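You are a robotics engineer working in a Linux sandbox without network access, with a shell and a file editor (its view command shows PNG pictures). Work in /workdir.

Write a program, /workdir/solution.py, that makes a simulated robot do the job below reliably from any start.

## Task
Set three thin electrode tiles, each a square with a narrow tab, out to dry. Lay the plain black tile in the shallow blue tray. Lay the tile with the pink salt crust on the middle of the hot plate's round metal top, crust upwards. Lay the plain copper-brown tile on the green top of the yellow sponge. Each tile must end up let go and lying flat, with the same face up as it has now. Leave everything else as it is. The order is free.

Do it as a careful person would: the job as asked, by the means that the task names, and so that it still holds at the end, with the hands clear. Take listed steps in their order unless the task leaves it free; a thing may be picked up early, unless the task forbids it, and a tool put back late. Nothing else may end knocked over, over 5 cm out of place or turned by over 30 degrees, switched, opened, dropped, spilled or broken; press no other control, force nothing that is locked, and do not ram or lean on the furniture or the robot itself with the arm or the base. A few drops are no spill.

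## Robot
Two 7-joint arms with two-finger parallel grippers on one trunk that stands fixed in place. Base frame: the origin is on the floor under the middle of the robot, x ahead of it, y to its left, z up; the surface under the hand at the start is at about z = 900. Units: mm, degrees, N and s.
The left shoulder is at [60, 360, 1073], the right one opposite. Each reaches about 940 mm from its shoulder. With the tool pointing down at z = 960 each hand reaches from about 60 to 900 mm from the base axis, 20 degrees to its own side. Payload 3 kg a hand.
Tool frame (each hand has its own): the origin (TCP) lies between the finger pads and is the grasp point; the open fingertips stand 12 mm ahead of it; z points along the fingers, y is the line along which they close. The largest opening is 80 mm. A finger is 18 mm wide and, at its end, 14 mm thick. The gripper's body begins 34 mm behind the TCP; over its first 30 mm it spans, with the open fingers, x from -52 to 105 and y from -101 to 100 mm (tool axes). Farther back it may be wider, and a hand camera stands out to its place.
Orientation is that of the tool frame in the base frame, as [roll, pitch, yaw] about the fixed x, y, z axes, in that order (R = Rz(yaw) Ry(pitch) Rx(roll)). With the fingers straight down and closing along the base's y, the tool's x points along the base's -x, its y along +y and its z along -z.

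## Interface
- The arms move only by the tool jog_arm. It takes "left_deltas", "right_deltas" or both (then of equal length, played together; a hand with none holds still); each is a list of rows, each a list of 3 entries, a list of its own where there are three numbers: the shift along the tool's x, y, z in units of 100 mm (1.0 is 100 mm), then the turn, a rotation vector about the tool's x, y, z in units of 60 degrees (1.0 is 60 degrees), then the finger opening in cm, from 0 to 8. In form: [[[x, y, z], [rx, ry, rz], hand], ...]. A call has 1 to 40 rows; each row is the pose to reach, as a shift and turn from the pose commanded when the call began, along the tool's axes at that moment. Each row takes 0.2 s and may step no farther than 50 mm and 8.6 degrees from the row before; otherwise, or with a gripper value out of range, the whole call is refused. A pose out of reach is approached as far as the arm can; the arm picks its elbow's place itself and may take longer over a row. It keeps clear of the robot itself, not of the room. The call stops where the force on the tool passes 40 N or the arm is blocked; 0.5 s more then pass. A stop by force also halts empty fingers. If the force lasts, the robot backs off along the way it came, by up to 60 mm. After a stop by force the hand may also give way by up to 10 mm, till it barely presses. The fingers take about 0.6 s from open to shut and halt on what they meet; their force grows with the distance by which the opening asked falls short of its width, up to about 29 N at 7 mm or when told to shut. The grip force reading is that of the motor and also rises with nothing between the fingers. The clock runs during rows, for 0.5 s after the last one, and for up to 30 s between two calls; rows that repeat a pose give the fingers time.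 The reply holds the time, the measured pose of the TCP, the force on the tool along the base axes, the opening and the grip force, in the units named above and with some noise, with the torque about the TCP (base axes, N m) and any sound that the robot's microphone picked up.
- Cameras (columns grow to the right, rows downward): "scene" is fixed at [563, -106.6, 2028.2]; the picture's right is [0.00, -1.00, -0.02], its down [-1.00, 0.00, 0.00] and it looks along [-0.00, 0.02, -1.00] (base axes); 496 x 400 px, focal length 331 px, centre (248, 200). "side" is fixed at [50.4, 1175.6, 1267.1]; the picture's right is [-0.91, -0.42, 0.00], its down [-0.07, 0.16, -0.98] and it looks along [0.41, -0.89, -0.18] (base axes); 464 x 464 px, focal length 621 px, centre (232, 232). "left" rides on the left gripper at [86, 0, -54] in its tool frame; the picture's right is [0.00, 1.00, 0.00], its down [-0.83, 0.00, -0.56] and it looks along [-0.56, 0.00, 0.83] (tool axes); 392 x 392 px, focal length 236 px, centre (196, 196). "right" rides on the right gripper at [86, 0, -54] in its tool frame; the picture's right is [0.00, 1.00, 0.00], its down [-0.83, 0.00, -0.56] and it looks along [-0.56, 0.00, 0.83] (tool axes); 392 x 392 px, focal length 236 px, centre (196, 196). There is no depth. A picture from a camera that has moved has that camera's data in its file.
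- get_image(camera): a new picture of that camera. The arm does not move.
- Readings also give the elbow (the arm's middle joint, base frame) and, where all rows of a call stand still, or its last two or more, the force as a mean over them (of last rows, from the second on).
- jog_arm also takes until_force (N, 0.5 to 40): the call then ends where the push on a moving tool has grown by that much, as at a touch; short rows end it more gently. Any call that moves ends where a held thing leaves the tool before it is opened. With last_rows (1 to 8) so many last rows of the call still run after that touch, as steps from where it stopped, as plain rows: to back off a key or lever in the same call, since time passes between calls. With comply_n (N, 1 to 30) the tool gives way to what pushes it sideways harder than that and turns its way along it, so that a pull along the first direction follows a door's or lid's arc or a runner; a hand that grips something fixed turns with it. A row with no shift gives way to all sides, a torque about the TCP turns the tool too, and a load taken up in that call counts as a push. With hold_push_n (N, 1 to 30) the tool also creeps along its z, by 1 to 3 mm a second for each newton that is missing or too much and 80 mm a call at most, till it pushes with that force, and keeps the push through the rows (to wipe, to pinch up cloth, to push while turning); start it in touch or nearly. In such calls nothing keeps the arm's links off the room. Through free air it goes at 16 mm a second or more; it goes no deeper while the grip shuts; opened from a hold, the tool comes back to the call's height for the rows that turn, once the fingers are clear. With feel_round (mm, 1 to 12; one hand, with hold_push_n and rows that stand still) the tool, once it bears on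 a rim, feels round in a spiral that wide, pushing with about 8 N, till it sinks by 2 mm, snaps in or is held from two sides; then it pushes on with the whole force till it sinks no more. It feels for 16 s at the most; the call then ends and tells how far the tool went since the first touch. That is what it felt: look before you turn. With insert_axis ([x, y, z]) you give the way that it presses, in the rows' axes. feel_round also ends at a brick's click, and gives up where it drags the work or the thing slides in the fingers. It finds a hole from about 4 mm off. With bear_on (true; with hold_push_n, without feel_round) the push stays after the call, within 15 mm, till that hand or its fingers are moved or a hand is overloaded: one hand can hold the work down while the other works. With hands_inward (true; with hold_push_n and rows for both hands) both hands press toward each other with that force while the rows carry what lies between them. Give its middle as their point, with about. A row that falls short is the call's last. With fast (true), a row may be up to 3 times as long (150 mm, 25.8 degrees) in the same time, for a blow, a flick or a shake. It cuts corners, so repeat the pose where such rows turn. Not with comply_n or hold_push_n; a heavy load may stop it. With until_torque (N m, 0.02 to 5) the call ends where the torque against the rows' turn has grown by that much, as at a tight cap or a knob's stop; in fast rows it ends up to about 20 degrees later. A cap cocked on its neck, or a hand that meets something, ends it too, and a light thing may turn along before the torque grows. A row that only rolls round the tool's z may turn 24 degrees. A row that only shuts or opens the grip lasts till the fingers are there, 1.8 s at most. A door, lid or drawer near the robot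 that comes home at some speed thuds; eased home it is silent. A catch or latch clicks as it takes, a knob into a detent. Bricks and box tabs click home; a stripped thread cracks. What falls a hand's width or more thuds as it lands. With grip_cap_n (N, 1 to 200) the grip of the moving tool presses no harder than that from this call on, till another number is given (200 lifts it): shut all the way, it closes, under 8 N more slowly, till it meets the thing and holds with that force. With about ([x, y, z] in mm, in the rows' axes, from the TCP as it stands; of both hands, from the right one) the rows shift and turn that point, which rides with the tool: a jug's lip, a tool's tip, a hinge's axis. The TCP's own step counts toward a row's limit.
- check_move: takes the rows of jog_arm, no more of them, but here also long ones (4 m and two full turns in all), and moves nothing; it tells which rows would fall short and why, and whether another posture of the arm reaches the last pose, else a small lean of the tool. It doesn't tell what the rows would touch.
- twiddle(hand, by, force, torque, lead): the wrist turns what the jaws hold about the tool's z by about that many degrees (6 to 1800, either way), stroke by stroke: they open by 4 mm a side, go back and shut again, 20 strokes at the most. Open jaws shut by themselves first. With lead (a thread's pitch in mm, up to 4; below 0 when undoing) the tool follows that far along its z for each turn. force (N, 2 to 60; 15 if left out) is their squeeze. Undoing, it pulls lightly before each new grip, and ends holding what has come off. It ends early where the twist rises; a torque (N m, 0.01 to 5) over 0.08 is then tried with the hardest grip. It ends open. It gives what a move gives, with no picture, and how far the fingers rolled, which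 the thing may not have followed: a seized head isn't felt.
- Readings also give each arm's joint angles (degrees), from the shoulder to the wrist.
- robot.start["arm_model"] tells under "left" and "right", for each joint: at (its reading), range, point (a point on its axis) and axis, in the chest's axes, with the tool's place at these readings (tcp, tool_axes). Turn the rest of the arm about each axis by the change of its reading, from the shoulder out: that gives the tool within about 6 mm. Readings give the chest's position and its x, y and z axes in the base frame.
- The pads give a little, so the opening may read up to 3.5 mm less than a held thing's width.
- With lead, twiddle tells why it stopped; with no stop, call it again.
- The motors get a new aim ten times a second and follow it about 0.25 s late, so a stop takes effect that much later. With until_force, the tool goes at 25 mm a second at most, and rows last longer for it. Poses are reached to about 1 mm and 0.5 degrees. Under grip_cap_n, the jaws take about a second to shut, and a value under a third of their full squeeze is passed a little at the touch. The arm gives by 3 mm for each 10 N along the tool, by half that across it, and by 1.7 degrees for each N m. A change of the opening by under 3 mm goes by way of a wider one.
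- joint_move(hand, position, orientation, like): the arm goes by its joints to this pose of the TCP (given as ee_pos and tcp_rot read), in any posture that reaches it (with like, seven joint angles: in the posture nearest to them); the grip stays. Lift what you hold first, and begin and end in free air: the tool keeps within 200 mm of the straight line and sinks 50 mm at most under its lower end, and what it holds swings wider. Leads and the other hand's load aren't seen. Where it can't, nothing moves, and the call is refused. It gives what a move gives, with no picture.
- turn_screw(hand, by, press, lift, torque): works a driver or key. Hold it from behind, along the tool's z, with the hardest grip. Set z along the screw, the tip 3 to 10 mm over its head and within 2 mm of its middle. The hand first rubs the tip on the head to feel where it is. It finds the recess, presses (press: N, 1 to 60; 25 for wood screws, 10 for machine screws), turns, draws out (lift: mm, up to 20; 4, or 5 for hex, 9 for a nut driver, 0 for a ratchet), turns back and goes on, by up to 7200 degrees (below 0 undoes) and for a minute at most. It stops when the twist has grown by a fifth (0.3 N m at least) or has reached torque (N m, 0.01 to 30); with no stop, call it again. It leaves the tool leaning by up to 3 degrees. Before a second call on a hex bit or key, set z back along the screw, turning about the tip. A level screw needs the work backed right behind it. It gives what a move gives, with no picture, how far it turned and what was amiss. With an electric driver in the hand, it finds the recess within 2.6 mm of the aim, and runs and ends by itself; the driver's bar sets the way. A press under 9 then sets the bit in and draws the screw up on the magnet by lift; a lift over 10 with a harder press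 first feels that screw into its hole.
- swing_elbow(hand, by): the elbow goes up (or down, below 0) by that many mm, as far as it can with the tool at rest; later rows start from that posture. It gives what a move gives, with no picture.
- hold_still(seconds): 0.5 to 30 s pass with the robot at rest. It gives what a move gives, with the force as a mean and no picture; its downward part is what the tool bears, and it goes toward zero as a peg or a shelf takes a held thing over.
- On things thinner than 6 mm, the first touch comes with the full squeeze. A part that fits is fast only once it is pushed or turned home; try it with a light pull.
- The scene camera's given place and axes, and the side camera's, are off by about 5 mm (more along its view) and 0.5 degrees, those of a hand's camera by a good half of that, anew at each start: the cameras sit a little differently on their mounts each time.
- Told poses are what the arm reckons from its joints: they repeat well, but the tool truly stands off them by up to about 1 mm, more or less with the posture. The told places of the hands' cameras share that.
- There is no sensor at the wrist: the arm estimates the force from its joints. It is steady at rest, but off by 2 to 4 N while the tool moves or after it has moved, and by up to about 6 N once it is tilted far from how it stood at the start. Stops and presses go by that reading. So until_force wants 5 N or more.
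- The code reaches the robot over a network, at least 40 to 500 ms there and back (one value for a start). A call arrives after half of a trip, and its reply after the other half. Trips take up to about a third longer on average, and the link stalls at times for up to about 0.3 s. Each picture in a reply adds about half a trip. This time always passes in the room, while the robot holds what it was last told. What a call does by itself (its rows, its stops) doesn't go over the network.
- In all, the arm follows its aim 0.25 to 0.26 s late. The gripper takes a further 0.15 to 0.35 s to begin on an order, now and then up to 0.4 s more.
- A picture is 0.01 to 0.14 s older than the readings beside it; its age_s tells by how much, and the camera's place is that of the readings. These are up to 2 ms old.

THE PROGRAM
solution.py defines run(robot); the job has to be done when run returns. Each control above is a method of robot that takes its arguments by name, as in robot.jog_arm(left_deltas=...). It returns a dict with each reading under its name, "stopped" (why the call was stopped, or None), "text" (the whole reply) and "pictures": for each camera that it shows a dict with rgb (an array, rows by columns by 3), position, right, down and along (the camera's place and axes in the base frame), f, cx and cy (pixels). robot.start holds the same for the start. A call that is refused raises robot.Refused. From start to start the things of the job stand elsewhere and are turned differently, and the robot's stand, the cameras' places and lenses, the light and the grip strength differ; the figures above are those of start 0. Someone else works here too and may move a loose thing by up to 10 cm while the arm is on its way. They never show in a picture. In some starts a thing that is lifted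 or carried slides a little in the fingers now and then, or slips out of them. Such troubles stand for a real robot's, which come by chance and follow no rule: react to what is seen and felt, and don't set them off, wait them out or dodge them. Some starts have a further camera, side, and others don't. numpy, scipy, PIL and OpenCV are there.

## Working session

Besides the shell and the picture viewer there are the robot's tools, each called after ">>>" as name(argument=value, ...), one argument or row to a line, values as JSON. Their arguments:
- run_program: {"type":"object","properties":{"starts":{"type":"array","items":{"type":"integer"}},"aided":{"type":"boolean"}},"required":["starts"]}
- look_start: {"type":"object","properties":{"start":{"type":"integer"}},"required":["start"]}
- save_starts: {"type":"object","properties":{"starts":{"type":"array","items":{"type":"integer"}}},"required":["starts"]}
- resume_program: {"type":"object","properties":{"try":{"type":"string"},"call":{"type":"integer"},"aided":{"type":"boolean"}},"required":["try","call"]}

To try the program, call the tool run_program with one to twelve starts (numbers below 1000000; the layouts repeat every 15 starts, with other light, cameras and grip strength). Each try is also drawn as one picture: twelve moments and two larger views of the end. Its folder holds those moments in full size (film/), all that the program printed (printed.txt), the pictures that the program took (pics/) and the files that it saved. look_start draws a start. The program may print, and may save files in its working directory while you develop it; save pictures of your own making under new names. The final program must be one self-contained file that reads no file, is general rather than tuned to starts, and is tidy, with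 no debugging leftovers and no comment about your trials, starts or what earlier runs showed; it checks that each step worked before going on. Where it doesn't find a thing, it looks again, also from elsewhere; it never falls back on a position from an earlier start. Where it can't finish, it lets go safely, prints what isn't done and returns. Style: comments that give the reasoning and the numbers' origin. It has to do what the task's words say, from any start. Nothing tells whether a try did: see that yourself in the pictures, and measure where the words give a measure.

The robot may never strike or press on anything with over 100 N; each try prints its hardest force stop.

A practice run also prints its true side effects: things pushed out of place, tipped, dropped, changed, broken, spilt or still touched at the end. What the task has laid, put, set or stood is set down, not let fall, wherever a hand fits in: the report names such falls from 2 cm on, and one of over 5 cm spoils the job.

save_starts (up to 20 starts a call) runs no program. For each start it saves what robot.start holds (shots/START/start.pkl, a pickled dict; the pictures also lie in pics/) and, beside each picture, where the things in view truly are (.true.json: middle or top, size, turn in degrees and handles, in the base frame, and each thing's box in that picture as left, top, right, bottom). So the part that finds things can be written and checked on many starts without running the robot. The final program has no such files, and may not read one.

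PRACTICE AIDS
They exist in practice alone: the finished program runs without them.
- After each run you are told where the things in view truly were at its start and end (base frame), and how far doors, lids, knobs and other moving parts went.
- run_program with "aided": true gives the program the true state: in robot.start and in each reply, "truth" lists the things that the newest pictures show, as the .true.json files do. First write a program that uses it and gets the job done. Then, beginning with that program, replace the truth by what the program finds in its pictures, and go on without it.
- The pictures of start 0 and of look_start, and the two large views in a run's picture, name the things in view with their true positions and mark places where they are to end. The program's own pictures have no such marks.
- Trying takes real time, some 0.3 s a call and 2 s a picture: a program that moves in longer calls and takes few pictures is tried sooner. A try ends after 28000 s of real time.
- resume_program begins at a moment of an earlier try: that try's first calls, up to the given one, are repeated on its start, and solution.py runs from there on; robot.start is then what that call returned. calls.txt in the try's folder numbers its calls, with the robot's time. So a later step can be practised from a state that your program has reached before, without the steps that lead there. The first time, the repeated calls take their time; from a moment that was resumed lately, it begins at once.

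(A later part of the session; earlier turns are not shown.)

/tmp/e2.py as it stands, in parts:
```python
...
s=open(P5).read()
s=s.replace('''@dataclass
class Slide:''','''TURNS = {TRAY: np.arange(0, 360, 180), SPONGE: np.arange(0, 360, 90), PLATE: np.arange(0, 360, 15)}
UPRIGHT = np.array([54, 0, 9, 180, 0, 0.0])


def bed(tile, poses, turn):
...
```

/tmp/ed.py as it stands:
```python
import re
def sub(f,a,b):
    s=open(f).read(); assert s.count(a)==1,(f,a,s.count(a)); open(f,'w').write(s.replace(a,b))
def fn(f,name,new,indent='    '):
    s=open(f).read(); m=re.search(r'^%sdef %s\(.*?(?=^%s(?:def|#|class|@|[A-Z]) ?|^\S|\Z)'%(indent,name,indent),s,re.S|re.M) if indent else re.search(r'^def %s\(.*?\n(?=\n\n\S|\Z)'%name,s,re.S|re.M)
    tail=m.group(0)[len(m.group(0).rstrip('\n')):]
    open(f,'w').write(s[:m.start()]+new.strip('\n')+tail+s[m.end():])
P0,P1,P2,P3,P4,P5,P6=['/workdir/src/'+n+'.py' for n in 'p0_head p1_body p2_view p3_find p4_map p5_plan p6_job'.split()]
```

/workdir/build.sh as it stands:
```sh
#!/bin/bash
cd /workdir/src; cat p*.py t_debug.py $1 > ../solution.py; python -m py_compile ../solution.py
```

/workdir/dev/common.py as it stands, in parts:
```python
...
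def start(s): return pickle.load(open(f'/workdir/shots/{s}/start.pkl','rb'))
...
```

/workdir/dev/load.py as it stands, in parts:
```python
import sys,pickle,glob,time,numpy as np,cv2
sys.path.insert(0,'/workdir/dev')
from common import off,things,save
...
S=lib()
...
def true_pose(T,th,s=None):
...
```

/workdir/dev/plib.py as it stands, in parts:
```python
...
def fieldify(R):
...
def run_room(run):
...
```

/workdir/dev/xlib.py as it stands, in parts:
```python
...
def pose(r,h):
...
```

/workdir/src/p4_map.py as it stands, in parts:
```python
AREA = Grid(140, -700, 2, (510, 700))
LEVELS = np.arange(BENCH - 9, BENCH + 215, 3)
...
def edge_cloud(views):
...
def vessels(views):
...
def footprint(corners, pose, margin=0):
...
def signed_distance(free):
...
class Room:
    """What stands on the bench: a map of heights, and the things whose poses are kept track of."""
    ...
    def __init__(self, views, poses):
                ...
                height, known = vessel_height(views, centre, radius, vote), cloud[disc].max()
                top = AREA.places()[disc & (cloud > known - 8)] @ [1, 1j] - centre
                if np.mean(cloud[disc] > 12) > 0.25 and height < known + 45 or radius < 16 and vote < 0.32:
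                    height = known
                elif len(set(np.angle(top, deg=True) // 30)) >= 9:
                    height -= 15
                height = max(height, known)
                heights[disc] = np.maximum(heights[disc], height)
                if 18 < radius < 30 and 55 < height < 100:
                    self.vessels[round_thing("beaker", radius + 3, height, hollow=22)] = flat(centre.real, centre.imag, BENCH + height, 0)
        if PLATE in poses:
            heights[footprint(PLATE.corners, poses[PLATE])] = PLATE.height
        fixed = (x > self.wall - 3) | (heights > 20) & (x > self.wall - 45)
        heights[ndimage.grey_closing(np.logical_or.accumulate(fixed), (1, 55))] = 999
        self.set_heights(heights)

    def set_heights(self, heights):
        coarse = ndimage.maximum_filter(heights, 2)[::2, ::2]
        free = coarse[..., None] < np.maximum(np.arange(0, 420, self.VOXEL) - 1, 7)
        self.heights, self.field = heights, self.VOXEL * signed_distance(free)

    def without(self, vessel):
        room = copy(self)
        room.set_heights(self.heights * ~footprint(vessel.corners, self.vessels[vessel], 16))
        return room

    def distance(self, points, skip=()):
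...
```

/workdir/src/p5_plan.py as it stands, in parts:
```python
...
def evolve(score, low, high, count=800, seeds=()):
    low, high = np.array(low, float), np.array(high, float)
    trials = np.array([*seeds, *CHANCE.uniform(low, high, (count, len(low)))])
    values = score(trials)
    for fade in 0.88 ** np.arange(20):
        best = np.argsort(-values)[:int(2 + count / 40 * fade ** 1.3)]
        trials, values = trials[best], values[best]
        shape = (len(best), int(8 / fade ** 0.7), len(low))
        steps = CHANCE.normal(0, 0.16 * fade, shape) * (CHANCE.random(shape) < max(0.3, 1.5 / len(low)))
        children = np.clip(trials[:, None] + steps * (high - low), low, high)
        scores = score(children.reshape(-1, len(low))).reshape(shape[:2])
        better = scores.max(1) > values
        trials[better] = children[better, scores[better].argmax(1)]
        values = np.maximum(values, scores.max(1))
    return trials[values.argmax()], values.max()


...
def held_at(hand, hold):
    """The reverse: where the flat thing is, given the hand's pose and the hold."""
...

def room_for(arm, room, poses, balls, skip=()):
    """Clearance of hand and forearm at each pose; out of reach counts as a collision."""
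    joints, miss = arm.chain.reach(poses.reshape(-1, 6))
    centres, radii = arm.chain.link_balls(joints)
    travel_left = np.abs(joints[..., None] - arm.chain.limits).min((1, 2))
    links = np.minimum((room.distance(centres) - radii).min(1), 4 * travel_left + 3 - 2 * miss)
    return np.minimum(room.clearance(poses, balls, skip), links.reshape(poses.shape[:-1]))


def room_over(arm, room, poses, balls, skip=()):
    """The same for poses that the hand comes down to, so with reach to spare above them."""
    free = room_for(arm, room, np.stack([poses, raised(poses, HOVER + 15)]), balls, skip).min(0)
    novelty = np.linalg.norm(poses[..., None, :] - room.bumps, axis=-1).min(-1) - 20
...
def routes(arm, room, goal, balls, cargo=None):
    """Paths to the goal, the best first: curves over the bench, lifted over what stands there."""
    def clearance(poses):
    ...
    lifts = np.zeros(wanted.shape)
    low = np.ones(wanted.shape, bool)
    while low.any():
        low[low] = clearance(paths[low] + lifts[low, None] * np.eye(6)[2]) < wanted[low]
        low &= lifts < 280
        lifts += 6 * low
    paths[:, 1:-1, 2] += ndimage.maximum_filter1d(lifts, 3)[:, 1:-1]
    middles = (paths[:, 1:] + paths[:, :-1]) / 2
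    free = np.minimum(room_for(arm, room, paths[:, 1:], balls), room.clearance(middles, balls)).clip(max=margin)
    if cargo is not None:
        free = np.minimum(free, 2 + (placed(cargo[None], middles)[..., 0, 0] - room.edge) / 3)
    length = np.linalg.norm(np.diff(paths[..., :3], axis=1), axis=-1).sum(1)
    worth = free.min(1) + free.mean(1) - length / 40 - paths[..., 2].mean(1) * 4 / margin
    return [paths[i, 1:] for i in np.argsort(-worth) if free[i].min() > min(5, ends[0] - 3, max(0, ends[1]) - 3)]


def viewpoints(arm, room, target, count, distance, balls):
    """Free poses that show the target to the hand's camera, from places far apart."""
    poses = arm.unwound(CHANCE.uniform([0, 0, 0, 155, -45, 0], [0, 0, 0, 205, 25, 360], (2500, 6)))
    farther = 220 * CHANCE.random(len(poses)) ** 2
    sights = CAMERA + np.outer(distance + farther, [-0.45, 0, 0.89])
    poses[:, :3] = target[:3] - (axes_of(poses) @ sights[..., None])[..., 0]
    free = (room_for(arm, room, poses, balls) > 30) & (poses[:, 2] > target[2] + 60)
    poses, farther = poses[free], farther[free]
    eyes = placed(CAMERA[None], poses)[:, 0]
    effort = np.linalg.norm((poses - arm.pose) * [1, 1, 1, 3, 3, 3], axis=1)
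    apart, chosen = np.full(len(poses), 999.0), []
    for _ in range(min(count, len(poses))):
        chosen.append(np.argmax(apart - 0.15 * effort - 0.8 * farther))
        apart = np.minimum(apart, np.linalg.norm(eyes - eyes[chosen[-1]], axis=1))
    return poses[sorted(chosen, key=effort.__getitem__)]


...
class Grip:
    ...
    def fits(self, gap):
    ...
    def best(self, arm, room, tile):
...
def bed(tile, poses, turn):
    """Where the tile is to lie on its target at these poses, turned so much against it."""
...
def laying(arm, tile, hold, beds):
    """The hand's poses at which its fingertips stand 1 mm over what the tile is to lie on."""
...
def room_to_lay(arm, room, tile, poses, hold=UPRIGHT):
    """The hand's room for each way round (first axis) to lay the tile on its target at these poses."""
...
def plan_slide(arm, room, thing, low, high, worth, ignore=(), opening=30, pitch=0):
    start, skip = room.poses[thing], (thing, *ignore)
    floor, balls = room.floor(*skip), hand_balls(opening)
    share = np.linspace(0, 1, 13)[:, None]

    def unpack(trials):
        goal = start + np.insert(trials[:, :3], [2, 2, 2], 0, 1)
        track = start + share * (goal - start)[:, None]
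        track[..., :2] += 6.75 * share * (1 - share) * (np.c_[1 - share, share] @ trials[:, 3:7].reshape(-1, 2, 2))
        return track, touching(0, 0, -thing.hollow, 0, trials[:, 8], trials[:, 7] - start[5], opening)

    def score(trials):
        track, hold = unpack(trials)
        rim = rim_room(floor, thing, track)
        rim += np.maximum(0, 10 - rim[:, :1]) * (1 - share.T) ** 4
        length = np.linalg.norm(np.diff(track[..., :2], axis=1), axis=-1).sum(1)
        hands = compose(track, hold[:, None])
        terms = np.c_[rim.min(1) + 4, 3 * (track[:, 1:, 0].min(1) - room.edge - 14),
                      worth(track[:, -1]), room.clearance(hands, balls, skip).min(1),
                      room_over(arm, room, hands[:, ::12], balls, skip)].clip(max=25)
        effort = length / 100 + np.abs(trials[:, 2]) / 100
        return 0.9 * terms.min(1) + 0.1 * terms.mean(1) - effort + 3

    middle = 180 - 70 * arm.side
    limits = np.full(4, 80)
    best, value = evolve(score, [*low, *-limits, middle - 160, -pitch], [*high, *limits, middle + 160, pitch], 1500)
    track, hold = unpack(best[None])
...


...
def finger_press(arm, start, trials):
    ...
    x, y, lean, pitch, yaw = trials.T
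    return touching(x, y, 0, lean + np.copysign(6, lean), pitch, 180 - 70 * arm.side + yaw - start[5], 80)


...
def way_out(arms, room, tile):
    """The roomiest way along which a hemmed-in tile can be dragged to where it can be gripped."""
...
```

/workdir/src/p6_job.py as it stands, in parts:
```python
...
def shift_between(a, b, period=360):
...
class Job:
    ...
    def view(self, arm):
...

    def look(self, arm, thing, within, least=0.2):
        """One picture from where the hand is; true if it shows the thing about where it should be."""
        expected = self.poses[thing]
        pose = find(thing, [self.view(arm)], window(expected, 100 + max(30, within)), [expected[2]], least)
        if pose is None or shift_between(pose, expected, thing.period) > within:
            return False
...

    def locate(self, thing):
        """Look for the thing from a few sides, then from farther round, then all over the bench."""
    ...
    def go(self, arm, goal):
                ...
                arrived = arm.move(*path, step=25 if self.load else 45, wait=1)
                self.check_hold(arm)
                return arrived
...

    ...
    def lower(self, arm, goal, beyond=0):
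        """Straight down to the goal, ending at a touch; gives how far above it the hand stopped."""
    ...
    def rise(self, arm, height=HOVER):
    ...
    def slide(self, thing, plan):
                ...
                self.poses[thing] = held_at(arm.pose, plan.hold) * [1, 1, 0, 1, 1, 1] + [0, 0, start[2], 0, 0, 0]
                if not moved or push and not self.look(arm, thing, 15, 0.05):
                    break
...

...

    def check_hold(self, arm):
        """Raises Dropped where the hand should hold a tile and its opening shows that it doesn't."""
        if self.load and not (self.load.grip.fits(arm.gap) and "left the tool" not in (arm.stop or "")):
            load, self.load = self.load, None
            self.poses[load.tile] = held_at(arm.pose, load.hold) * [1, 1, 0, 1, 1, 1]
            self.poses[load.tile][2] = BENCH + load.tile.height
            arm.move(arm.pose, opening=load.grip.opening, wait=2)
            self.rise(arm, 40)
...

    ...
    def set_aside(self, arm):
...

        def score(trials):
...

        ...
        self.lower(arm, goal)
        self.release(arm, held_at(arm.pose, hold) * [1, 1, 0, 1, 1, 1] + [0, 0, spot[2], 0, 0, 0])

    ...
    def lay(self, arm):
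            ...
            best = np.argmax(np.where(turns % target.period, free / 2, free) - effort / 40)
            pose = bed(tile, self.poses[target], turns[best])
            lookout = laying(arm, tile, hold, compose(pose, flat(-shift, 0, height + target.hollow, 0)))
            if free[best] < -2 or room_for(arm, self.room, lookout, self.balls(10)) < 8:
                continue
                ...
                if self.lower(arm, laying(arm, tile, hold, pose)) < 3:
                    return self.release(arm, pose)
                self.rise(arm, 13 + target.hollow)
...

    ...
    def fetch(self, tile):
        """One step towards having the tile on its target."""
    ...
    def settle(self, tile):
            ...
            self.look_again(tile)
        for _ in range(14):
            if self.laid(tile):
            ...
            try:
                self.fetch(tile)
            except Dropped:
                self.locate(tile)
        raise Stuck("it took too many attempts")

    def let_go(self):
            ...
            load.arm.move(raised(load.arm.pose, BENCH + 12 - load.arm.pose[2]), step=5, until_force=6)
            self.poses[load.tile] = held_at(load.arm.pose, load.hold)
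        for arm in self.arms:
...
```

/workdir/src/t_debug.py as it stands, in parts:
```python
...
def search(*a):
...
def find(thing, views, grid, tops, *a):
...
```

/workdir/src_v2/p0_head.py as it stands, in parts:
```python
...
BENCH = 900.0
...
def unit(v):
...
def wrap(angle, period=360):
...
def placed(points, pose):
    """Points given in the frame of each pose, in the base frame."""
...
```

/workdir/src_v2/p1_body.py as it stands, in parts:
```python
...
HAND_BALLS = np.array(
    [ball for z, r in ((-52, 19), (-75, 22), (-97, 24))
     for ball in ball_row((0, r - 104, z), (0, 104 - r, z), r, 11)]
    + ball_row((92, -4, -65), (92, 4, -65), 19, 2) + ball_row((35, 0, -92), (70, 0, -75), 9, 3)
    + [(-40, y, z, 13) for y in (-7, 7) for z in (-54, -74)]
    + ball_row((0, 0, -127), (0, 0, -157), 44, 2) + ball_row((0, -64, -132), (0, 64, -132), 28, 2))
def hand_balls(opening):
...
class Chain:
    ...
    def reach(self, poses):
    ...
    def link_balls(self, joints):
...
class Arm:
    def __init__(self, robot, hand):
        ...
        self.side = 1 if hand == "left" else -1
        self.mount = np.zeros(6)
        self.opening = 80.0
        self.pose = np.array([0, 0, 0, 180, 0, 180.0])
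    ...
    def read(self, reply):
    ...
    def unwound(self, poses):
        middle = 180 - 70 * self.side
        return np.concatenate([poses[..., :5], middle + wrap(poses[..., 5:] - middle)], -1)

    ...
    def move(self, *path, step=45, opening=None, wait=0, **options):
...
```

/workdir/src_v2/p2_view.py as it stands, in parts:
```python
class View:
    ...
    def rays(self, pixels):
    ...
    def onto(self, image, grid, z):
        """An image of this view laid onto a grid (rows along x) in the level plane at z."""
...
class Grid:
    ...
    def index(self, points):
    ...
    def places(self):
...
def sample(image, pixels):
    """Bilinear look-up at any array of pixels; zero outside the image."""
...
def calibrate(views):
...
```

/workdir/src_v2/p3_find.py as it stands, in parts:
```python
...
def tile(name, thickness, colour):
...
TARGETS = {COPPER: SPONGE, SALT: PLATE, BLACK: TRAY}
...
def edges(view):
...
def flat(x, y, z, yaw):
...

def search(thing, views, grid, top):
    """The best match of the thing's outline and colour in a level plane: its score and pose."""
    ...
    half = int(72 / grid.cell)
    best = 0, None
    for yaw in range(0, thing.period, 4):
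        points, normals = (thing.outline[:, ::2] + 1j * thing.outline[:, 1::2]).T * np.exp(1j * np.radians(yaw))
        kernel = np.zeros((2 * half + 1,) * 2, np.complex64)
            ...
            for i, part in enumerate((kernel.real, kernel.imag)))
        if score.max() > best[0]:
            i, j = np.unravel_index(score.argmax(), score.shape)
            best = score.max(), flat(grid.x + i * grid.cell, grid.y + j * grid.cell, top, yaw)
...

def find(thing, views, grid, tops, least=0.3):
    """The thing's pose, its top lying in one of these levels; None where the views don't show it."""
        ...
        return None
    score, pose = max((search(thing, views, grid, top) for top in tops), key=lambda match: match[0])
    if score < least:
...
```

```bash
cd /workdir; cat > /tmp/e4.py <<'E'
exec(open('/tmp/ed.py').read())
sub(P3,'def search(thing, views, grid, top):','def search(thing, views, grid, top, expected):')
sub(P3,'''    best = 0, None
''','''    best = 0, None
    favour = 1 if expected is None else 1 + 0.6 * np.exp(-((grid.places() - expected[:2]) ** 2).sum(-1) / 120)
''')
sub(P3,'''        if score.max() > best[0]:
''','''        if expected is not None and abs(wrap(yaw - expected[5], thing.period)) < 12:
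            score *= favour
        if score.max() > best[0]:
''')
sub(P3,'tops, least=0.3):','tops, least=0.3, expected=None):')
sub(P3,'search(thing, views, grid, top) for top','search(thing, views, grid, top, expected) for top')
sub(P6,'[expected[2]], least)','[expected[2]], least, expected)')
sub(P6,'within, least=0.2):','within, least=0.25):')
sub(P6,'thing, 15, 0.05)','thing, 15, 0.1)')
sub(P4,'18 < radius < 30 and 55 < height < 100','18 < radius < 28.7 and 66 < height < 100')
E
python /tmp/e4.py; cat > dev/looks.py <<'E'
from load import *
N={t.name:t for t in S.THINGS}
def entries(run):
    for n,name,vs,g,r,t in pickle.load(open(f'/workdir/runs/{run}/looks.pkl','rb')):
        V=[]
        for rgb,m,c,p,l,grey in vs:
            v=S.View.__new__(S.View); v.rgb,v.matrix,v.clear,v.position,v.lens,v.grey=rgb,m,c,p,l,grey; V.append(v)
        th=N[name]; tp=None
        if t:
            tp=true_pose({t['name']:t},th)
            if th in S.TILES: tp[2]=t['centre'][2]+th.height/2
        yield n,th,V,S.Grid(*g[:4]),g[4],g[5],r,tp
def prep(V):
    for v in V: v.edges=S.edges(v)
    return V
def err(th,r,tp): return None if r is None else round(float(S.shift_between(r,tp,th.period)),1)
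E
cat > /tmp/x.py <<'E'
import sys; sys.path.insert(0,'/workdir/dev')
from looks import *
tot=0
for run in ['020_start%d'%s for s in (31,36,44,34,40,42)]:
    out=[]
    for n,th,V,g,tops,a,r,tp in entries(run):
        if len(V)!=1 or tp is None: continue
        e=S.flat(g.x+g.shape[0],g.y+g.shape[1],tops[0],tp[5]+2); prep(V)
        sc=S.search(th,V,g,tops[0],e)[0]; q=S.find(th,V,g,tops,0.1 if a and a[0]<.1 else .25,e); e0,e1=err(th,r,tp),err(th,q,tp); tot+=1
        if e0 is None or e1 is None or max(e0,e1)>4.5: out.append('%s#%d %s>%s(%.2f,d%.0f)'%(th.name[:3],n,e0,e1,sc,np.hypot(*(e-tp)[:2])))
    print(run,*out)
print(tot)
E
python /tmp/x.py; awk '$1>=290 && $1<=345' runs/020_start40/log.txt | sed 's/  */ /g' | cut -c1-150
```

```text
020_start31 cop#51 None>None(0.01,d98) cop#58 63.2>3.4(0.24,d3) spo#69 5.8>1.5(0.48,d1) sal#79 64.5>1.8(0.58,d2) bla#94 224.5>1.6(0.35,d2) bla#98 128.1>128.1(0.28,d3) bla#102 65.0>2.1(0.59,d1) bla#106 64.8>2.2(0.49,d2) bla#110 63.7>None(0.21,d1) bla#114 None>None(0.24,d1) bla#118 159.5>159.5(0.25,d1) bla#122 156.4>None(0.23,d1) bla#130 212.9>None(0.24,d1) bla#134 248.1>248.1(0.29,d2)
020_start36 cop#56 64.1>1.3(0.78,d2) cop#60 65.2>2.2(0.75,d1) cop#65 131.2>2.1(0.31,d2) cop#75 64.5>1.5(0.66,d1) sal#91 4.8>4.8(0.22,d3) sal#97 None>None(0.15,d101) sal#108 6.1>6.1(0.14,d24) sal#112 66.8>66.8(0.14,d21) sal#115 7.4>7.4(0.22,d3) sal#116 5.9>5.9(0.23,d3) sal#117 5.6>5.6(0.65,d5)
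020_start44 cop#57 64.8>1.8(0.33,d2) cop#68 64.8>1.9(0.82,d0) cop#72 64.8>1.9(0.40,d1) cop#73 64.6>2.3(0.76,d1) spo#82 4.9>2.3(0.54,d0) sal#101 67.1>2.2(0.62,d2) sal#105 64.0>1.3(0.25,d14) sal#109 1.7>9.9(0.26,d12) sal#114 64.1>1.2(0.63,d2) sal#125 64.9>1.9(0.71,d2) sal#129 64.8>1.9(0.20,d17) bla#146 64.4>1.3(0.34,d1) bla#150 147.8>147.8(0.25,d1)
020_start34 spo#57 12.3>1.5(0.59,d1) sal#62 5.4>5.4(0.16,d18)
020_start40 cop#60 67.4>1.0(0.34,d3) sal#77 124.5>124.5(0.16,d20) sal#84 63.0>1.8(0.20,d4)
020_start42 cop#61 4.6>4.6(1.01,d2) spo#62 5.0>1.0(0.98,d1) sal#80 69.0>5.5(0.25,d1)
272
 290 go l [260 640 1280 180 0 180] = True q4 122
 292 JOINT left [-13. -42. -26. 121. -17. 98. -35.] [-13.5, -42.1, -25.3, 121.3, -16.8, 97.5, -35.3]
 306 go r [345 121 943 180 0 406] = True q4 124
 306 find copper 1 #51 0.61 1.00 [344 120 901 0 0 7] err 0.7 -0.5 -0.9 z900.0
 313 lower r [344 120 913 180 0 406] 5 = 0.10 touch
 316 find copper 1 #52 0.33 0.98 [336 121 901 0 0 43] err 0.6 -1.4 -0.5 z900.0
 320 find copper 1 #53 0.31 0.90 [333 117 901 0 0 77] err 0.0 -1.6 0.0 z900.0
 322 find copper 1 #54 0.29 0.93 [332 118 901 0 0 79] err -0.0 -1.2 0.2 z900.0
 325 find copper 1 #55 0.56 0.92 [332 118 901 0 0 79] err -0.1 -0.9 0.3 z900.0
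 325 plan_slide l copper () = slide(l 27 to [328 118 901 0 0 177] hold [0 -0 12 180 0 0]) 
 325 plan_slide r copper () = slide(r 27 to [328 118 901 0 0 177] hold [-0 0 12 180 0 235]) 
 325 slide copper slide(r 27 to [328 118 901 0 0 177] hold [-0 0 12 180 0 235])
 325 go r [332 118 943 180 0 314] = False q4 119
 325 go r [260 -640 1280 180 0 180] = False q4 119
 335 go r [260 -640 1280 180 0 180] = False q4 116
 337 go r [260 -640 1280 180 0 180] = False q4 112
```

```bash
cd /workdir; cat > /tmp/e5.py <<'E'
exec(open('/tmp/ed.py').read())
fn(P5,'room_for','''
def room_for(arm, room, poses, balls, skip=()):
    """Clearance of hand and forearm at each pose; out of reach counts as a collision."""
    listed = poses.reshape(-1, 6)
    joints, miss = arm.chain.reach(listed)
    centres, radii = arm.chain.link_balls(joints)
    travel_left = np.minimum(np.abs(joints[..., None] - arm.chain.limits).min((1, 2)), 250 - np.abs(listed[:, 5] - arm.middle))
    parts = np.concatenate([centres, placed(HAND_BALLS, listed)], 1)[..., :2]
    other = np.linalg.norm(parts - arm.chain.points[0, :2] * [1, -1], axis=-1) - np.r_[radii, HAND_BALLS[:, 3]] - 110
    links = np.min([(room.distance(centres) - radii).min(1), 4 * travel_left + 3 - 2 * miss, other.min(1)], 0)
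    return np.minimum(room.clearance(poses, balls, skip), links.reshape(poses.shape[:-1]))
''','')
sub(P1,'''        self.mount = np.zeros(6)
''','''        self.middle = 180 - 70 * self.side
        self.mount = np.zeros(6)
''')
sub(P1,'''        middle = 180 - 70 * self.side
        return np.concatenate([poses[..., :5], middle + wrap(poses[..., 5:] - middle)], -1)''','''        return np.concatenate([poses[..., :5], self.middle + wrap(poses[..., 5:] - self.middle)], -1)''')
sub(P5,'''    middle = 180 - 70 * arm.side
    limits = np.full(4, 80)
    best, value = evolve(score, [*low, *-limits, middle - 160, -pitch], [*high, *limits, middle + 160, pitch], 1500)''','''    bend = np.full(4, 80)
    best, value = evolve(score, [*low, *-bend, arm.middle - 160, -pitch], [*high, *bend, arm.middle + 160, pitch], 1500)''')
sub(P5,'180 - 70 * arm.side + yaw','arm.middle + yaw')
s=open(P5).read()
a=s.index('    free = np.minimum(room_for(arm, room, paths[:, 1:]'); b=s.index('\n\ndef viewpoints')
s=s[:a]+'''    hand = np.minimum(room.clearance(paths[:, 1:], balls), room.clearance(middles, balls))
    links = room_for(arm, room, paths, balls)
    if cargo is not None:
        hand = np.minimum(hand, 2 + (placed(cargo[None], middles)[..., 0, 0] - room.edge) / 3)
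    least = min(5, ends[0] - 3, max(0, links[0, -1]) - 3)
    passable = (hand.min(1) > least) & (links > np.minimum(least, links[0, 0] - 3 + span * share / 2)).all(1)
    free = np.minimum(hand, links[:, 1:]).clip(max=margin)
    length = np.linalg.norm(np.diff(paths[..., :3], axis=1), axis=-1).sum(1)
    worth = free.min(1) + free.mean(1) - length / 40 - paths[..., 2].mean(1) * 4 / margin
    return [paths[i, 1:] for i in np.argsort(-worth) if passable[i]]
'''+s[b:]
open(P5,'w').write(s)
sub(P4,'''        self.set_heights(heights)

    def set_heights''','''        beyond = (np.abs(AREA.places()[..., 1]) > 695) & (x > self.edge)
        self.set_heights(np.maximum(heights, 320 * beyond))

    def set_heights''')
sub(P6,'''            self.poses[load.tile] = held_at(arm.pose, load.hold) * [1, 1, 0, 1, 1, 1]
            self.poses[load.tile][2] = BENCH + load.tile.height
''','''            self.poses[load.tile] = self.at_rest(load.tile, held_at(arm.pose, load.hold))
''')
sub(P6,'''    def check_hold(self, arm):''','''    def at_rest(self, tile, pose):
        """Where a tile that is let go at this pose comes to lie: on the bench or on one of the targets."""
        cell, level = tuple(AREA.index(pose).astype(int).clip(0, np.array(AREA.shape) - 1)), BENCH
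        for target in self.poses.keys() & TARGETS.values():
            if footprint(target.corners, self.poses[target])[cell]:
                level = self.poses[target][2] - target.hollow
        return flat(*pose[:2], level + tile.height, pose[5])

    def check_hold(self, arm):''')
sub(P6,"self.release(arm, held_at(arm.pose, hold) * [1, 1, 0, 1, 1, 1] + [0, 0, spot[2], 0, 0, 0])","self.release(arm)")
sub(P6,"return self.release(arm, pose)","return self.release(arm)")
fn(P6,'release','''
    def release(self, arm):
        load, self.load = self.load, None
        self.poses[load.tile] = self.at_rest(load.tile, held_at(arm.pose, load.hold))
        arm.move(arm.pose, opening=load.grip.opening, wait=2)
        self.rise(arm, 40)
        self.locate(load.tile)
''')
fn(P6,'check_hold','''
    def check_hold(self, arm):
        """Raises Dropped where the hand should hold a tile and its opening shows that it doesn't."""
        if self.load and not (self.load.grip.fits(arm.gap) and "left the tool" not in (arm.stop or "")):
            self.release(arm)
            raise Dropped
''')
sub(P6,'''            try:
                self.fetch(tile)
            except Dropped:
                self.locate(tile)
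''','''            with suppress(Dropped):
                self.fetch(tile)
''')
sub(P6,'for _ in range(14):','for _ in range(20):')
sub(P6,'self.poses[load.tile] = held_at(load.arm.pose, load.hold)','self.poses[load.tile] = self.at_rest(load.tile, held_at(load.arm.pose, load.hold))')
sub(P6,'''                pose = bed(tile, self.poses[target], turns[best])
                if self.lower(arm, laying(arm, tile, hold, pose)) < 3:''','''                if self.lower(arm, laying(arm, tile, hold, bed(tile, self.poses[target], turns[best]))) < 3:''')
E
python /tmp/e5.py; ./build.sh; python dev/undef.py; cat > /tmp/x.py <<'E'
import sys; sys.path.insert(0,'/workdir/dev')
from plib import *
R,A=run_room('020_start36'); print({t.name:p for t,p in R.poses.items()})
for a in A.values(): print(S.room_to_lay(a,R,S.COPPER,R.poses[S.SPONGE]))
a=A['left']
for y in (-100,-160,-200,-240): print(y,S.room_for(a,R,np.array([170,y,930,180,0,178.]),S.hand_balls(28)))
a=A['right']; a.pose=np.array([332,118,943,180,0,478.]); print(len(S.routes(a,R,np.array([260,-640,1280,180,0,180.]),S.hand_balls(30))))
E
python /tmp/x.py
```

```text
undefined set()
attrs set()
unused {'__getattr__'}
{'copper tile': array([ 282., -245.,  901.,    0.,    0.,  109.]), 'salt tile': array([544., -16., 901.,   0.,   0., 172.]), 'black tile': array([896., -84., 903.,   0.,   0., 299.]), 'sponge': array([ 346., -387.,  932.,    0.,    0.,   19.]), 'hot plate': array([581., 299., 980.,   0.,   0.,   0.]), 'blue tray': array([272., -16., 921.,   0.,   0., 175.])}
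[-203.   25. -105. -931.]
[ -13. -113. -214.    5.]
-100 44.340871682813436
-160 26.8039519720123
-200 -0.2877258336413888
-240 -19.544621988909284
18
```

>>> run_program(
  starts=[45,32,35,37,38,39,41,43,51,33],
  aided=true,
)

```text
start 45: the simulator could not run this start; take another

start 32: the simulator could not run this start; take another

start 35: the simulator could not run this start; take another

start 37: the simulator could not run this start; take another

start 38: the simulator could not run this start; take another

start 39: the simulator could not run this start; take another

start 41: the simulator could not run this start; take another

start 43: the program did not end by itself; ended at 106 s after 83 calls; force stops 0; side effects: none; picture: runs/021_start43/film.png
truly, at the start (base frame, mm): graphite electrode middle [796.0, -10.0, 901.0], turned -14.0 degrees; parts tray middle [496.0, 54.0, 911.0], turned -167.0 degrees; salt-crusted titanium electrode middle [627.0, 87.0, 900.0], turned -98.0 degrees; hot plate top [680.0, 400.0, 980.0], turned -90.0 degrees; copper electrode middle [517.0, -200.0, 900.0], turned -157.0 degrees; sponge middle [523.0, -425.0, 916.0]; meter probe middle [685.0, -324.0, 985.0], turned -90.0 degrees; red screw cap middle [600.0, -250.0, 971.0], turned -90.0 degrees; white screw cap middle [590.0, -308.0, 971.0], turned -90.0 degrees; yellow screw cap middle [605.0, -175.0, 971.0], turned -90.0 degrees; red buffer jar middle [600.0, -250.0, 937.0], turned -90.0 degrees; sample jar middle [590.0, -308.0, 937.0], turned -90.0 degrees; yellow buffer jar middle [605.0, -175.0, 937.0], turned -90.0 degrees; dial middle [800.0, -245.0, 948.0], turned to 0.0 degrees (shut 0.0, open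 355.0); bench scale tare button middle [611.0, 176.0, 919.0], slid to -0.0 (shut 0.0, open 2.0); meter power key middle [645.0, -375.0, 934.0], slid to -0.0 (shut 0.0, open 2.0)
truly, at the end (base frame, mm): graphite electrode middle [796.0, -10.0, 901.0], turned -14.0 degrees; parts tray middle [496.0, 54.0, 911.0], turned -167.0 degrees; salt-crusted titanium electrode middle [627.0, 87.0, 900.0], turned -98.0 degrees; hot plate top [680.0, 400.0, 980.0], turned -90.0 degrees; copper electrode middle [517.0, -200.0, 900.0], turned -157.0 degrees; sponge middle [523.0, -425.0, 916.0]; thumb nut middle [675.0, 0.0, 933.0], turned -90.0 degrees; thumb nut middle [595.0, 0.0, 933.0], turned -90.0 degrees; cell window frame middle [635.0, -40.0, 924.0], turned -90.0 degrees; stained titanium electrode middle [616.0, -40.0, 922.0], turned -90.0 degrees; thumb nut middle [675.0, -80.0, 933.0], turned -90.0 degrees; tube fitting middle [635.0, 10.0, 912.0], turned -90.0 degrees; thumb nut middle [595.0, -80.0, 933.0], turned -90.0 degrees; blue bottle cap middle [860.0, 100.0, 1040.0], turned -175.0 degrees; spare cell block middle [635.0, -40.0, 919.0], turned -90.0 degrees; tube fitting middle [635.0, -90.0, 912.0], turned -90.0 degrees
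truly, parts that move: dial turns from 0 (shut) to 355 (open) degrees: 0 at the start, 0 to 0 on the way, 0 at the end; bench scale tare button slides from 0 (shut) to 2 (open) mm: -0 at the start, -0 to -0 on the way, -0 at the end; meter power key slides from 0 (shut) to 2 (open) mm: -0 at the start, -0 to -0 on the way, -0 at the end; heat knob turns from 0 (shut) to 270 (open) degrees: 0 at the start, 0 to 0 on the way, 0 at the end; bath time knob turns from 0 (shut) to 270 (open) degrees: 0 at the start, 0 to 0 on the way, 0 at the end; bath start key slides from 0 (shut) to 2 (open) mm: -0 at the start, -0 to -0 on the way, -0 at the end; supply power switch turns from -12 (shut) to 12 (open) degrees: -12 at the start, -12 to -12 on the way, -12 at the end; current knob turns from 0 (shut) to 270 (open) degrees: 0 at the start, 0 to 0 on the way, 0 at the end

start 51: the program ran to its end; ended at 932 s after 387 calls; force stops 0; side effects: none; picture: runs/021_start51/film.png
truly, at the start (base frame, mm): graphite electrode middle [907.0, -99.0, 901.0], turned 29.0 degrees; parts tray middle [271.0, -14.0, 911.0], turned -5.0 degrees; salt-crusted titanium electrode middle [527.0, -12.0, 900.0], turned -98.0 degrees; hot plate top [580.0, 300.0, 980.0], turned -90.0 degrees; copper electrode middle [277.0, -227.0, 900.0], turned -161.0 degrees; sponge middle [347.0, -387.0, 916.0]; hot plate middle [573.0, 300.0, 940.0], turned -90.0 degrees; bench scale middle [585.0, 125.0, 909.0], turned -90.0 degrees; yellow screw cap middle [505.0, -275.0, 971.0], turned -90.0 degrees; red screw cap middle [500.0, -350.0, 971.0], turned -90.0 degrees; measuring cylinder middle [800.0, 110.0, 1025.0], turned -90.0 degrees; heat knob middle [476.0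, 260.0, 932.0], turned to 0.0 degrees (shut 0.0, open 270.0); white screw cap middle [490.0, -408.0, 971.0], turned -90.0 degrees; blue bottle cap middle [760.0, 0.0, 1040.0], turned -175.0 degrees; hot plate cord middle [704.0, 341.0, 909.0]; hot plate plug middle [782.0, 370.0, 975.0], turned -90.0 degrees
truly, at the end (base frame, mm): graphite electrode middle [272.0, -13.0, 905.0], turned -95.0 degrees; parts tray middle [271.0, -14.0, 911.0], turned -5.0 degrees; salt-crusted titanium electrode middle [573.0, 300.0, 980.0], turned -90.0 degrees; hot plate top [580.0, 300.0, 980.0], turned -90.0 degrees; copper electrode middle [346.0, -379.0, 933.0], turned -161.0 degrees; sponge middle [347.0, -387.0, 916.0]; green test lead middle [436.0, -867.0, 1095.0]; green banana plug middle [527.0, -702.0, 1025.0], turned -90.0 degrees; yellow banana plug middle [545.0, -740.0, 1025.0], turned -90.0 degrees; counter zero key middle [500.0, -742.0, 983.0], slid to -0.0 (shut 0.0, open 2.0); supply power switch middle [498.0, -638.0, 935.0], turned to -12.0 degrees (shut -12.0, open 12.0); output key middle [500.0, -674.0, 936.0], slid to -0.0 (shut 0.0, open 2.0); current knob middle [491.0, -730.0, 936.0], turned to 0.0 degrees (shut 0.0, open 270.0); bath time knob middle [466.0, 475.0, 926.0], turned to 0.0 degrees (shut 0.0, open 270.0); white screw cap middle [490.0, -408.0, 971.0], turned -90.0 degrees
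truly, parts that move: heat knob turns from 0 (shut) to 270 (open) degrees: 0 at the start, 0 to 0 on the way, 0 at the end; bench scale tare button slides from 0 (shut) to 2 (open) mm: -0 at the start, -0 to -0 on the way, -0 at the end; bath time knob turns from 0 (shut) to 270 (open) degrees: 0 at the start, 0 to 0 on the way, 0 at the end; current knob turns from 0 (shut) to 270 (open) degrees: 0 at the start, 0 to 0 on the way, 0 at the end; bath start key slides from 0 (shut) to 2 (open) mm: -0 at the start, -0 to -0 on the way, -0 at the end; meter power key slides from 0 (shut) to 2 (open) mm: -0 at the start, -0 to -0 on the way, -0 at the end; calibration key slides from 0 (shut) to 2 (open) mm: -0 at the start, -0 to -0 on the way, -0 at the end; supply power switch turns from -12 (shut) to 12 (open) degrees: -12 at the start, -12 to -12 on the way, -12 at the end

start 33: the program did not end by itself; ended at 128 s after 84 calls; force stops 0; side effects: none; picture: runs/021_start33/film.png
truly, at the start (base frame, mm): graphite electrode middle [799.0, -18.0, 901.0], turned -173.0 degrees; parts tray middle [433.0, 187.0, 911.0], turned 11.0 degrees; salt-crusted titanium electrode middle [677.0, 137.0, 900.0], turned -98.0 degrees; hot plate top [730.0, 450.0, 980.0], turned -90.0 degrees; copper electrode middle [563.0, -85.0, 900.0], turned -39.0 degrees; sponge middle [479.0, -435.0, 916.0]; red screw cap middle [650.0, -200.0, 971.0], turned -90.0 degrees; yellow screw cap middle [655.0, -125.0, 971.0], turned -90.0 degrees; white screw cap middle [640.0, -258.0, 971.0], turned -90.0 degrees; meter probe middle [735.0, -274.0, 985.0], turned -90.0 degrees; red buffer jar middle [650.0, -200.0, 937.0], turned -90.0 degrees; yellow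 buffer jar middle [655.0, -125.0, 937.0], turned -90.0 degrees; sample jar middle [640.0, -258.0, 937.0], turned -90.0 degrees; thumb nut middle [645.0, -30.0, 933.0], turned -90.0 degrees; thumb nut middle [725.0, -30.0, 933.0], turned -90.0 degrees; tube fitting middle [685.0, -40.0, 912.0], turned -90.0 degrees
truly, at the end (base frame, mm): graphite electrode middle [799.0, -18.0, 901.0], turned -173.0 degrees; parts tray middle [433.0, 187.0, 911.0], turned 11.0 degrees; salt-crusted titanium electrode middle [677.0, 137.0, 900.0], turned -98.0 degrees; hot plate top [730.0, 450.0, 980.0], turned -90.0 degrees; copper electrode middle [563.0, -85.0, 900.0], turned -39.0 degrees; sponge middle [479.0, -435.0, 916.0]; thumb nut middle [645.0, 50.0, 933.0], turned -90.0 degrees; thumb nut middle [645.0, -30.0, 933.0], turned -90.0 degrees; yellow screw cap middle [655.0, -125.0, 971.0], turned -90.0 degrees; cell window frame middle [685.0, 10.0, 924.0], turned -90.0 degrees; thumb nut middle [725.0, 50.0, 933.0], turned -90.0 degrees; stained titanium electrode middle [666.0, 10.0, 922.0], turned -90.0 degrees; thumb nut middle [725.0, -30.0, 933.0], turned -90.0 degrees; spare cell block middle [685.0, 10.0, 919.0], turned -90.0 degrees; tube fitting middle [685.0, 60.0, 912.0], turned -90.0 degrees; tube fitting middle [685.0, -40.0, 912.0], turned -90.0 degrees
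truly, parts that move: bench scale tare button slides from 0 (shut) to 2 (open) mm: -0 at the start, -0 to -0 on the way, -0 at the end; heat knob turns from 0 (shut) to 270 (open) degrees: 0 at the start, 0 to 0 on the way, 0 at the end; bath time knob turns from 0 (shut) to 270 (open) degrees: 0 at the start, 0 to 0 on the way, 0 at the end; top bench drawers bench drawer slides from 0 (shut) to 475 (open) mm: 0 at the start, 0 to 0 on the way, 0 at the end; bath start key slides from 0 (shut) to 2 (open) mm: -0 at the start, -0 to -0 on the way, -0 at the end; current knob turns from 0 (shut) to 270 (open) degrees: 0 at the start, 0 to 0 on the way, 0 at the end; meter power key slides from 0 (shut) to 2 (open) mm: -0 at the start, -0 to -0 on the way, -0 at the end; calibration key slides from 0 (shut) to 2 (open) mm: -0 at the start, -0 to -0 on the way, -0 at the end
```

```bash
cd /workdir; dev/odd.sh $(cd runs; ls -d 021_*) | grep -v " room \|pick . \(copper\|salt\) grip10/6\|black grip10/0" | cut -c1-120
```

```text
== 021_start32
== 021_start33
== 021_start35
== 021_start37
== 021_start38
== 021_start39
== 021_start41
== 021_start43
== 021_start45
== 021_start51
 538 move_vessel_off black way(31458 to [851 -280 903 298] [6 6 8 4 2 6 9 12 9 6 6 7 16 23])
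 538 shift_vessel beaker slide(r 26 to [647 -203 982 0] hold [0 -0 -9 180 -8 303])
 652 pick r black grip62/0 [-16 -0 9 0]
 672 set_aside r
 879 shift_vessel beaker slide(r 0 to [810 -132 982 0] hold [0 -0 -9 180 -8 303])
```

```bash
cd /workdir; free -m; cat /sys/fs/cgroup/memory.max /sys/fs/cgroup/memory.peak /sys/fs/cgroup/memory.events 2>/dev/null; df -h /workdir /tmp | cat; du -sh runs; for r in runs/021_*; do echo $r $(ls $r | tr '\n' ' ') "|" $(tail -1 $r/log.txt 2>/dev/null | cut -c1-70) "|" $(tail -c 200 $r/printed.txt 2>/dev/null); done; dmesg 2>/dev/null | tail -5; ps aux --sort=-rss | head -4 | cut -c1-150
```

```text
               total        used        free      shared  buff/cache   available
Mem:            3984         356        3503          13         349        3628
Swap:              0           0           0
Filesystem      Size  Used Avail Use% Mounted on
/dev/vda        252G  4.3G   77G   6% /
/dev/vda        252G  4.3G   77G   6% /
2.6G	runs
runs/021_start32 log.txt pics printed.txt room.pkl solution.py views.pkl | 205 go l [762 0 1058 203 -14 -13] = True q4 49 |
runs/021_start33 calls.txt film film.png log.txt pics printed.txt solution.py | 127 find blue 40 #40 0.86 0.96 [434 188 921 0 0 11] err 0.8 0.6 0.5 |
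runs/021_start35 log.txt pics printed.txt room.pkl solution.py views.pkl | 174 go r [830 -113 1067 193 -3 330] = True q4 48 |
runs/021_start37 log.txt pics printed.txt room.pkl solution.py views.pkl | 170 go r [741 -98 1062 159 4 363] = True q4 42 |
runs/021_start38 log.txt pics printed.txt room.pkl solution.py views.pkl | 181 go r [781 -141 1049 201 23 304] = True q4 82 |
runs/021_start39 log.txt pics printed.txt room.pkl solution.py views.pkl | 238 go l [748 19 1066 175 4 8] = True q4 44 |
runs/021_start41 log.txt pics printed.txt room.pkl solution.py views.pkl | 209 bring_to_edge copper r |
runs/021_start43 calls.txt film film.png log.txt pics printed.txt solution.py | 105 find blue 40 #40 0.83 0.92 [497 54 921 0 0 13] err 0.8 0.3 0.1 |
runs/021_start45 log.txt pics printed.txt room.pkl solution.py views.pkl | 173 go r [837 -106 1076 181 -16 375] = True q4 52 |
runs/021_start51 calls.txt film film.png log.txt looks.pkl pics printed.txt room.pkl solution.py views.pkl | 932 END |
USER       PID %CPU %MEM    VSZ   RSS TTY      STAT START   TIME COMMAND
root         1  0.3  0.3  65608 13416 ?        S<Ll Dec23   1:33 /process_api --firecracker-init --addr 0.0.0.0:2024 --max-ws-buffer-size 32768 --bloc
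agent    19104  0.0  0.1   7112  4212 ?        R    02:32   0:00 ps aux --sort=-rss
```

```bash
cd /workdir; cat >> dev/plib.py <<'E'
def run_views(run):
    V=[]
    for rgb,lens,told,pos,axes,m,c,grey in pickle.load(open(f'/workdir/runs/{run}/views.pkl','rb')):
        v=S.View.__new__(S.View); v.rgb,v.lens,v.told,v.position,v.axes,v.matrix,v.grey=rgb,lens,told,pos,axes,m,grey
        v.clear=np.unpackbits(c)[:rgb.shape[0]*rgb.shape[1]].reshape(rgb.shape[:2]); v.edges=S.edges(v); V.append(v)
    return V
E
cat > /tmp/x.py <<'E'
import sys,tracemalloc,resource; sys.path.insert(0,'/workdir/dev')
from plib import *
def rss(): return resource.getrusage(0).ru_maxrss//1024
print('import',rss()); V=run_views('021_start51'); print('views',len(V),rss())
R,A=run_room('021_start51')
tracemalloc.start()
def m(n,f):
    tracemalloc.reset_peak(); b=tracemalloc.get_traced_memory()[0]; t=time.time(); r=f(); print(n,'peak MB',(tracemalloc.get_traced_memory()[1]-b)>>20,'%.1fs'%(time.time()-t),'rss',rss()); return r
p=m('cloud',lambda:S.edge_cloud(V)); print(len(p)); v=m('vessels',lambda:S.vessels(V)); m('heights',lambda:R.set_heights(R.heights))
m('find',lambda:S.find(S.BLACK,V,S.AREA,[903])); m('calib',lambda:S.calibrate(V[:20]))
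m('slide',lambda:S.plan_slide(A['left'],R,S.SALT,[-300,-250,0],[-300,250,0],lambda g:0*g[:,0]+25))
m('way',lambda:S.way_out(list(A.values()),R,S.BLACK))
m('views',lambda:S.viewpoints(A['left'],R,R.poses[S.BLACK],3,180,S.hand_balls(80)))
pickle.dump((p,v),open('/tmp/ref51.pkl','wb'))
E
python /tmp/x.py
```

```text
import 94
views 50 251
cloud peak MB 781 25.4s rss 1174
181628
vessels peak MB 149 10.9s rss 1174
heights peak MB 521 2.8s rss 1174
find peak MB 22 4.4s rss 1174
calib peak MB 4 3.5s rss 1174
slide peak MB 150 5.8s rss 1174
way peak MB 18 45.7s rss 1174
views peak MB 24 0.4s rss 1174
```

```bash
cd /workdir; cat > /tmp/e6.py <<'E'
exec(open('/tmp/ed.py').read())
fn(P4,'edge_cloud','''
def edge_points(views):
    """The sharp edge pixels of all views as points in space, and which view each came from."""
    layers, sharp = zip(*map(texture, views))
    pixels = [np.argwhere(s)[:, ::-1] for s in sharp]
    source = np.concatenate([np.full(len(p), i) for i, p in enumerate(pixels)])
    own = unit(np.concatenate([l[s][:, :3] for l, s in zip(layers, sharp)]))
    slants = np.concatenate([np.float32(v.rays(p)) for v, p in zip(views, pixels)])
    slants /= np.minimum(slants[:, 2:], -0.05)
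    eyes = np.float32([v.position for v in views])[source]
    scores = np.zeros((len(LEVELS), len(source)), np.int8)
    for row, z in zip(scores, LEVELS):
        total = sum(view.onto(l, AREA, z) for view, l in zip(views, layers))
        votes = sample(total, AREA.index(eyes + slants * (z - eyes[:, 2:]))[:, ::-1])
        row[:] = np.clip(100 * (votes[:, :3] * own).sum(1) / (votes[:, 3] + 3), 0, 127).round()
    del layers
    best, score = scores.argmax(0), scores.max(0)
    good = score > 42
    for level, row in enumerate(scores):
        good &= (np.abs(best - level) <= 4) | (row < 0.8 * score)
    return (eyes + slants * (LEVELS[best][:, None] - eyes[:, 2:]))[good], source[good]


def edge_cloud(views):
    points, source = edge_points(views)
    tree, witnesses = cKDTree(points * [1, 1, 0.7]), []
    for part in np.array_split(tree.data, 10):
        sources = np.sort(np.r_[source, -1][tree.query(part, 24, distance_upper_bound=3.5)[1]], 1)
        witnesses.append((np.diff(sources, axis=1, prepend=-1) > 0).sum(1))
    points = points[np.concatenate(witnesses) >= 3]
    return points[cKDTree(points).query_ball_point(points, 12, return_length=True) >= 20]
''','')
fn(P4,'set_heights','''
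    def set_heights(self, heights):
        coarse = ndimage.maximum_filter(heights, 2)[::2, ::2]
        levels = np.arange(0, 420, self.VOXEL, dtype=np.float32)
        field = np.array([self.VOXEL * signed_distance(coarse < max(z - 1, 7)) for z in levels])
        for i, z in reversed(list(enumerate(levels))):
            squares = field[:i + 1].clip(0) ** 2 + (z - levels[:i + 1, None, None]) ** 2
            field[i] = np.sqrt(squares.min(0)) + np.maximum(field[i], z - coarse).clip(max=0)
        self.heights, self.field = heights, np.moveaxis(field, 0, -1)
''')
sub(P5,'''    values = score(trials)
    for fade''','''    values = np.concatenate([score(part) for part in np.array_split(trials, count // 300)])
    for fade''')
E
python /tmp/e6.py; cat > /tmp/x.py <<'E'
import sys,resource; sys.path.insert(0,'/workdir/dev')
from plib import *
def rss(): return resource.getrusage(0).ru_maxrss//1024
V=run_views('021_start51'); R,A=run_room('021_start51'); print('views',len(V),rss())
def m(n,f):
    t=time.time(); r=f(); print(n,'%.1fs'%(time.time()-t),'rss',rss()); return r
R2=m('room',lambda:S.Room(V,R.poses)); print((np.abs(R2.heights-R.heights)>5).sum(),(R.heights>5).sum())
m('heights',lambda:R.set_heights(R.heights))
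m('slide',lambda:S.plan_slide(A['left'],R,S.SALT,[-300,-250,0],[-300,250,0],lambda g:0*g[:,0]+25))
import cProfile,pstats; p=cProfile.Profile(); p.runcall(S.way_out,list(A.values()),R,S.BLACK); pstats.Stats(p).sort_stats('cumtime').print_stats(14)
f=R.field.copy(); fieldify(R); d=np.abs(f-R.field); print(d[R.field>0].max(),np.percentile(d[R.field<=0],[50,99]))
E
python /tmp/x.py | grep -v "^$" | cut -c1-130
```

```text
views 50 389
room 43.3s rss 497
420 100181
heights 1.4s rss 497
slide 3.2s rss 497
         6461790 function calls (6461685 primitive calls) in 22.201 seconds
   Ordered by: cumulative time
   List reduced from 274 to 14 due to restriction <14>
   ncalls  tottime  percall  cumtime  percall filename:lineno(function)
        1    0.001    0.001   22.201   22.201 /workdir/src/p5_plan.py:265(way_out)
        6    0.111    0.019   22.144    3.691 /workdir/src/p5_plan.py:25(spread)
      520    0.014    0.000   21.537    0.041 /workdir/src/p5_plan.py:80(room_over)
      520    0.186    0.000   21.502    0.041 /workdir/src/p5_plan.py:68(room_for)
      520    0.088    0.000   16.193    0.031 /workdir/src/p1_body.py:67(reach)
     4680    4.791    0.001   16.069    0.003 /workdir/src/p1_body.py:51(solve)
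      320    0.003    0.000   14.010    0.044 /workdir/src/p5_plan.py:272(<lambda>)
      200    0.004    0.000    8.003    0.040 /workdir/src/p5_plan.py:275(<lambda>)
      200    0.004    0.000    8.000    0.040 /workdir/src/p5_plan.py:159(worth)
     1040    1.113    0.001    3.757    0.004 /workdir/src/p4_map.py:197(distance)
     7280    3.494    0.000    3.546    0.000 /workdir/src/p1_body.py:42(frames)
      520    0.029    0.000    3.026    0.006 /workdir/src/p4_map.py:211(clearance)
     8846    2.821    0.000    2.909    0.000 /workdir/src/p0_head.py:27(axes_of)
3.0517578e-05 [0. 0.]
```

```bash
cd /workdir; ./build.sh; rm -rf runs/021_start{32,35,37,38,39,41,45}/pics; (for i in $(seq 200); do free -m | awk '/Mem/{print $3}'; sleep 5; done > /tmp/mem.txt &)
```

```text
(no output)
```

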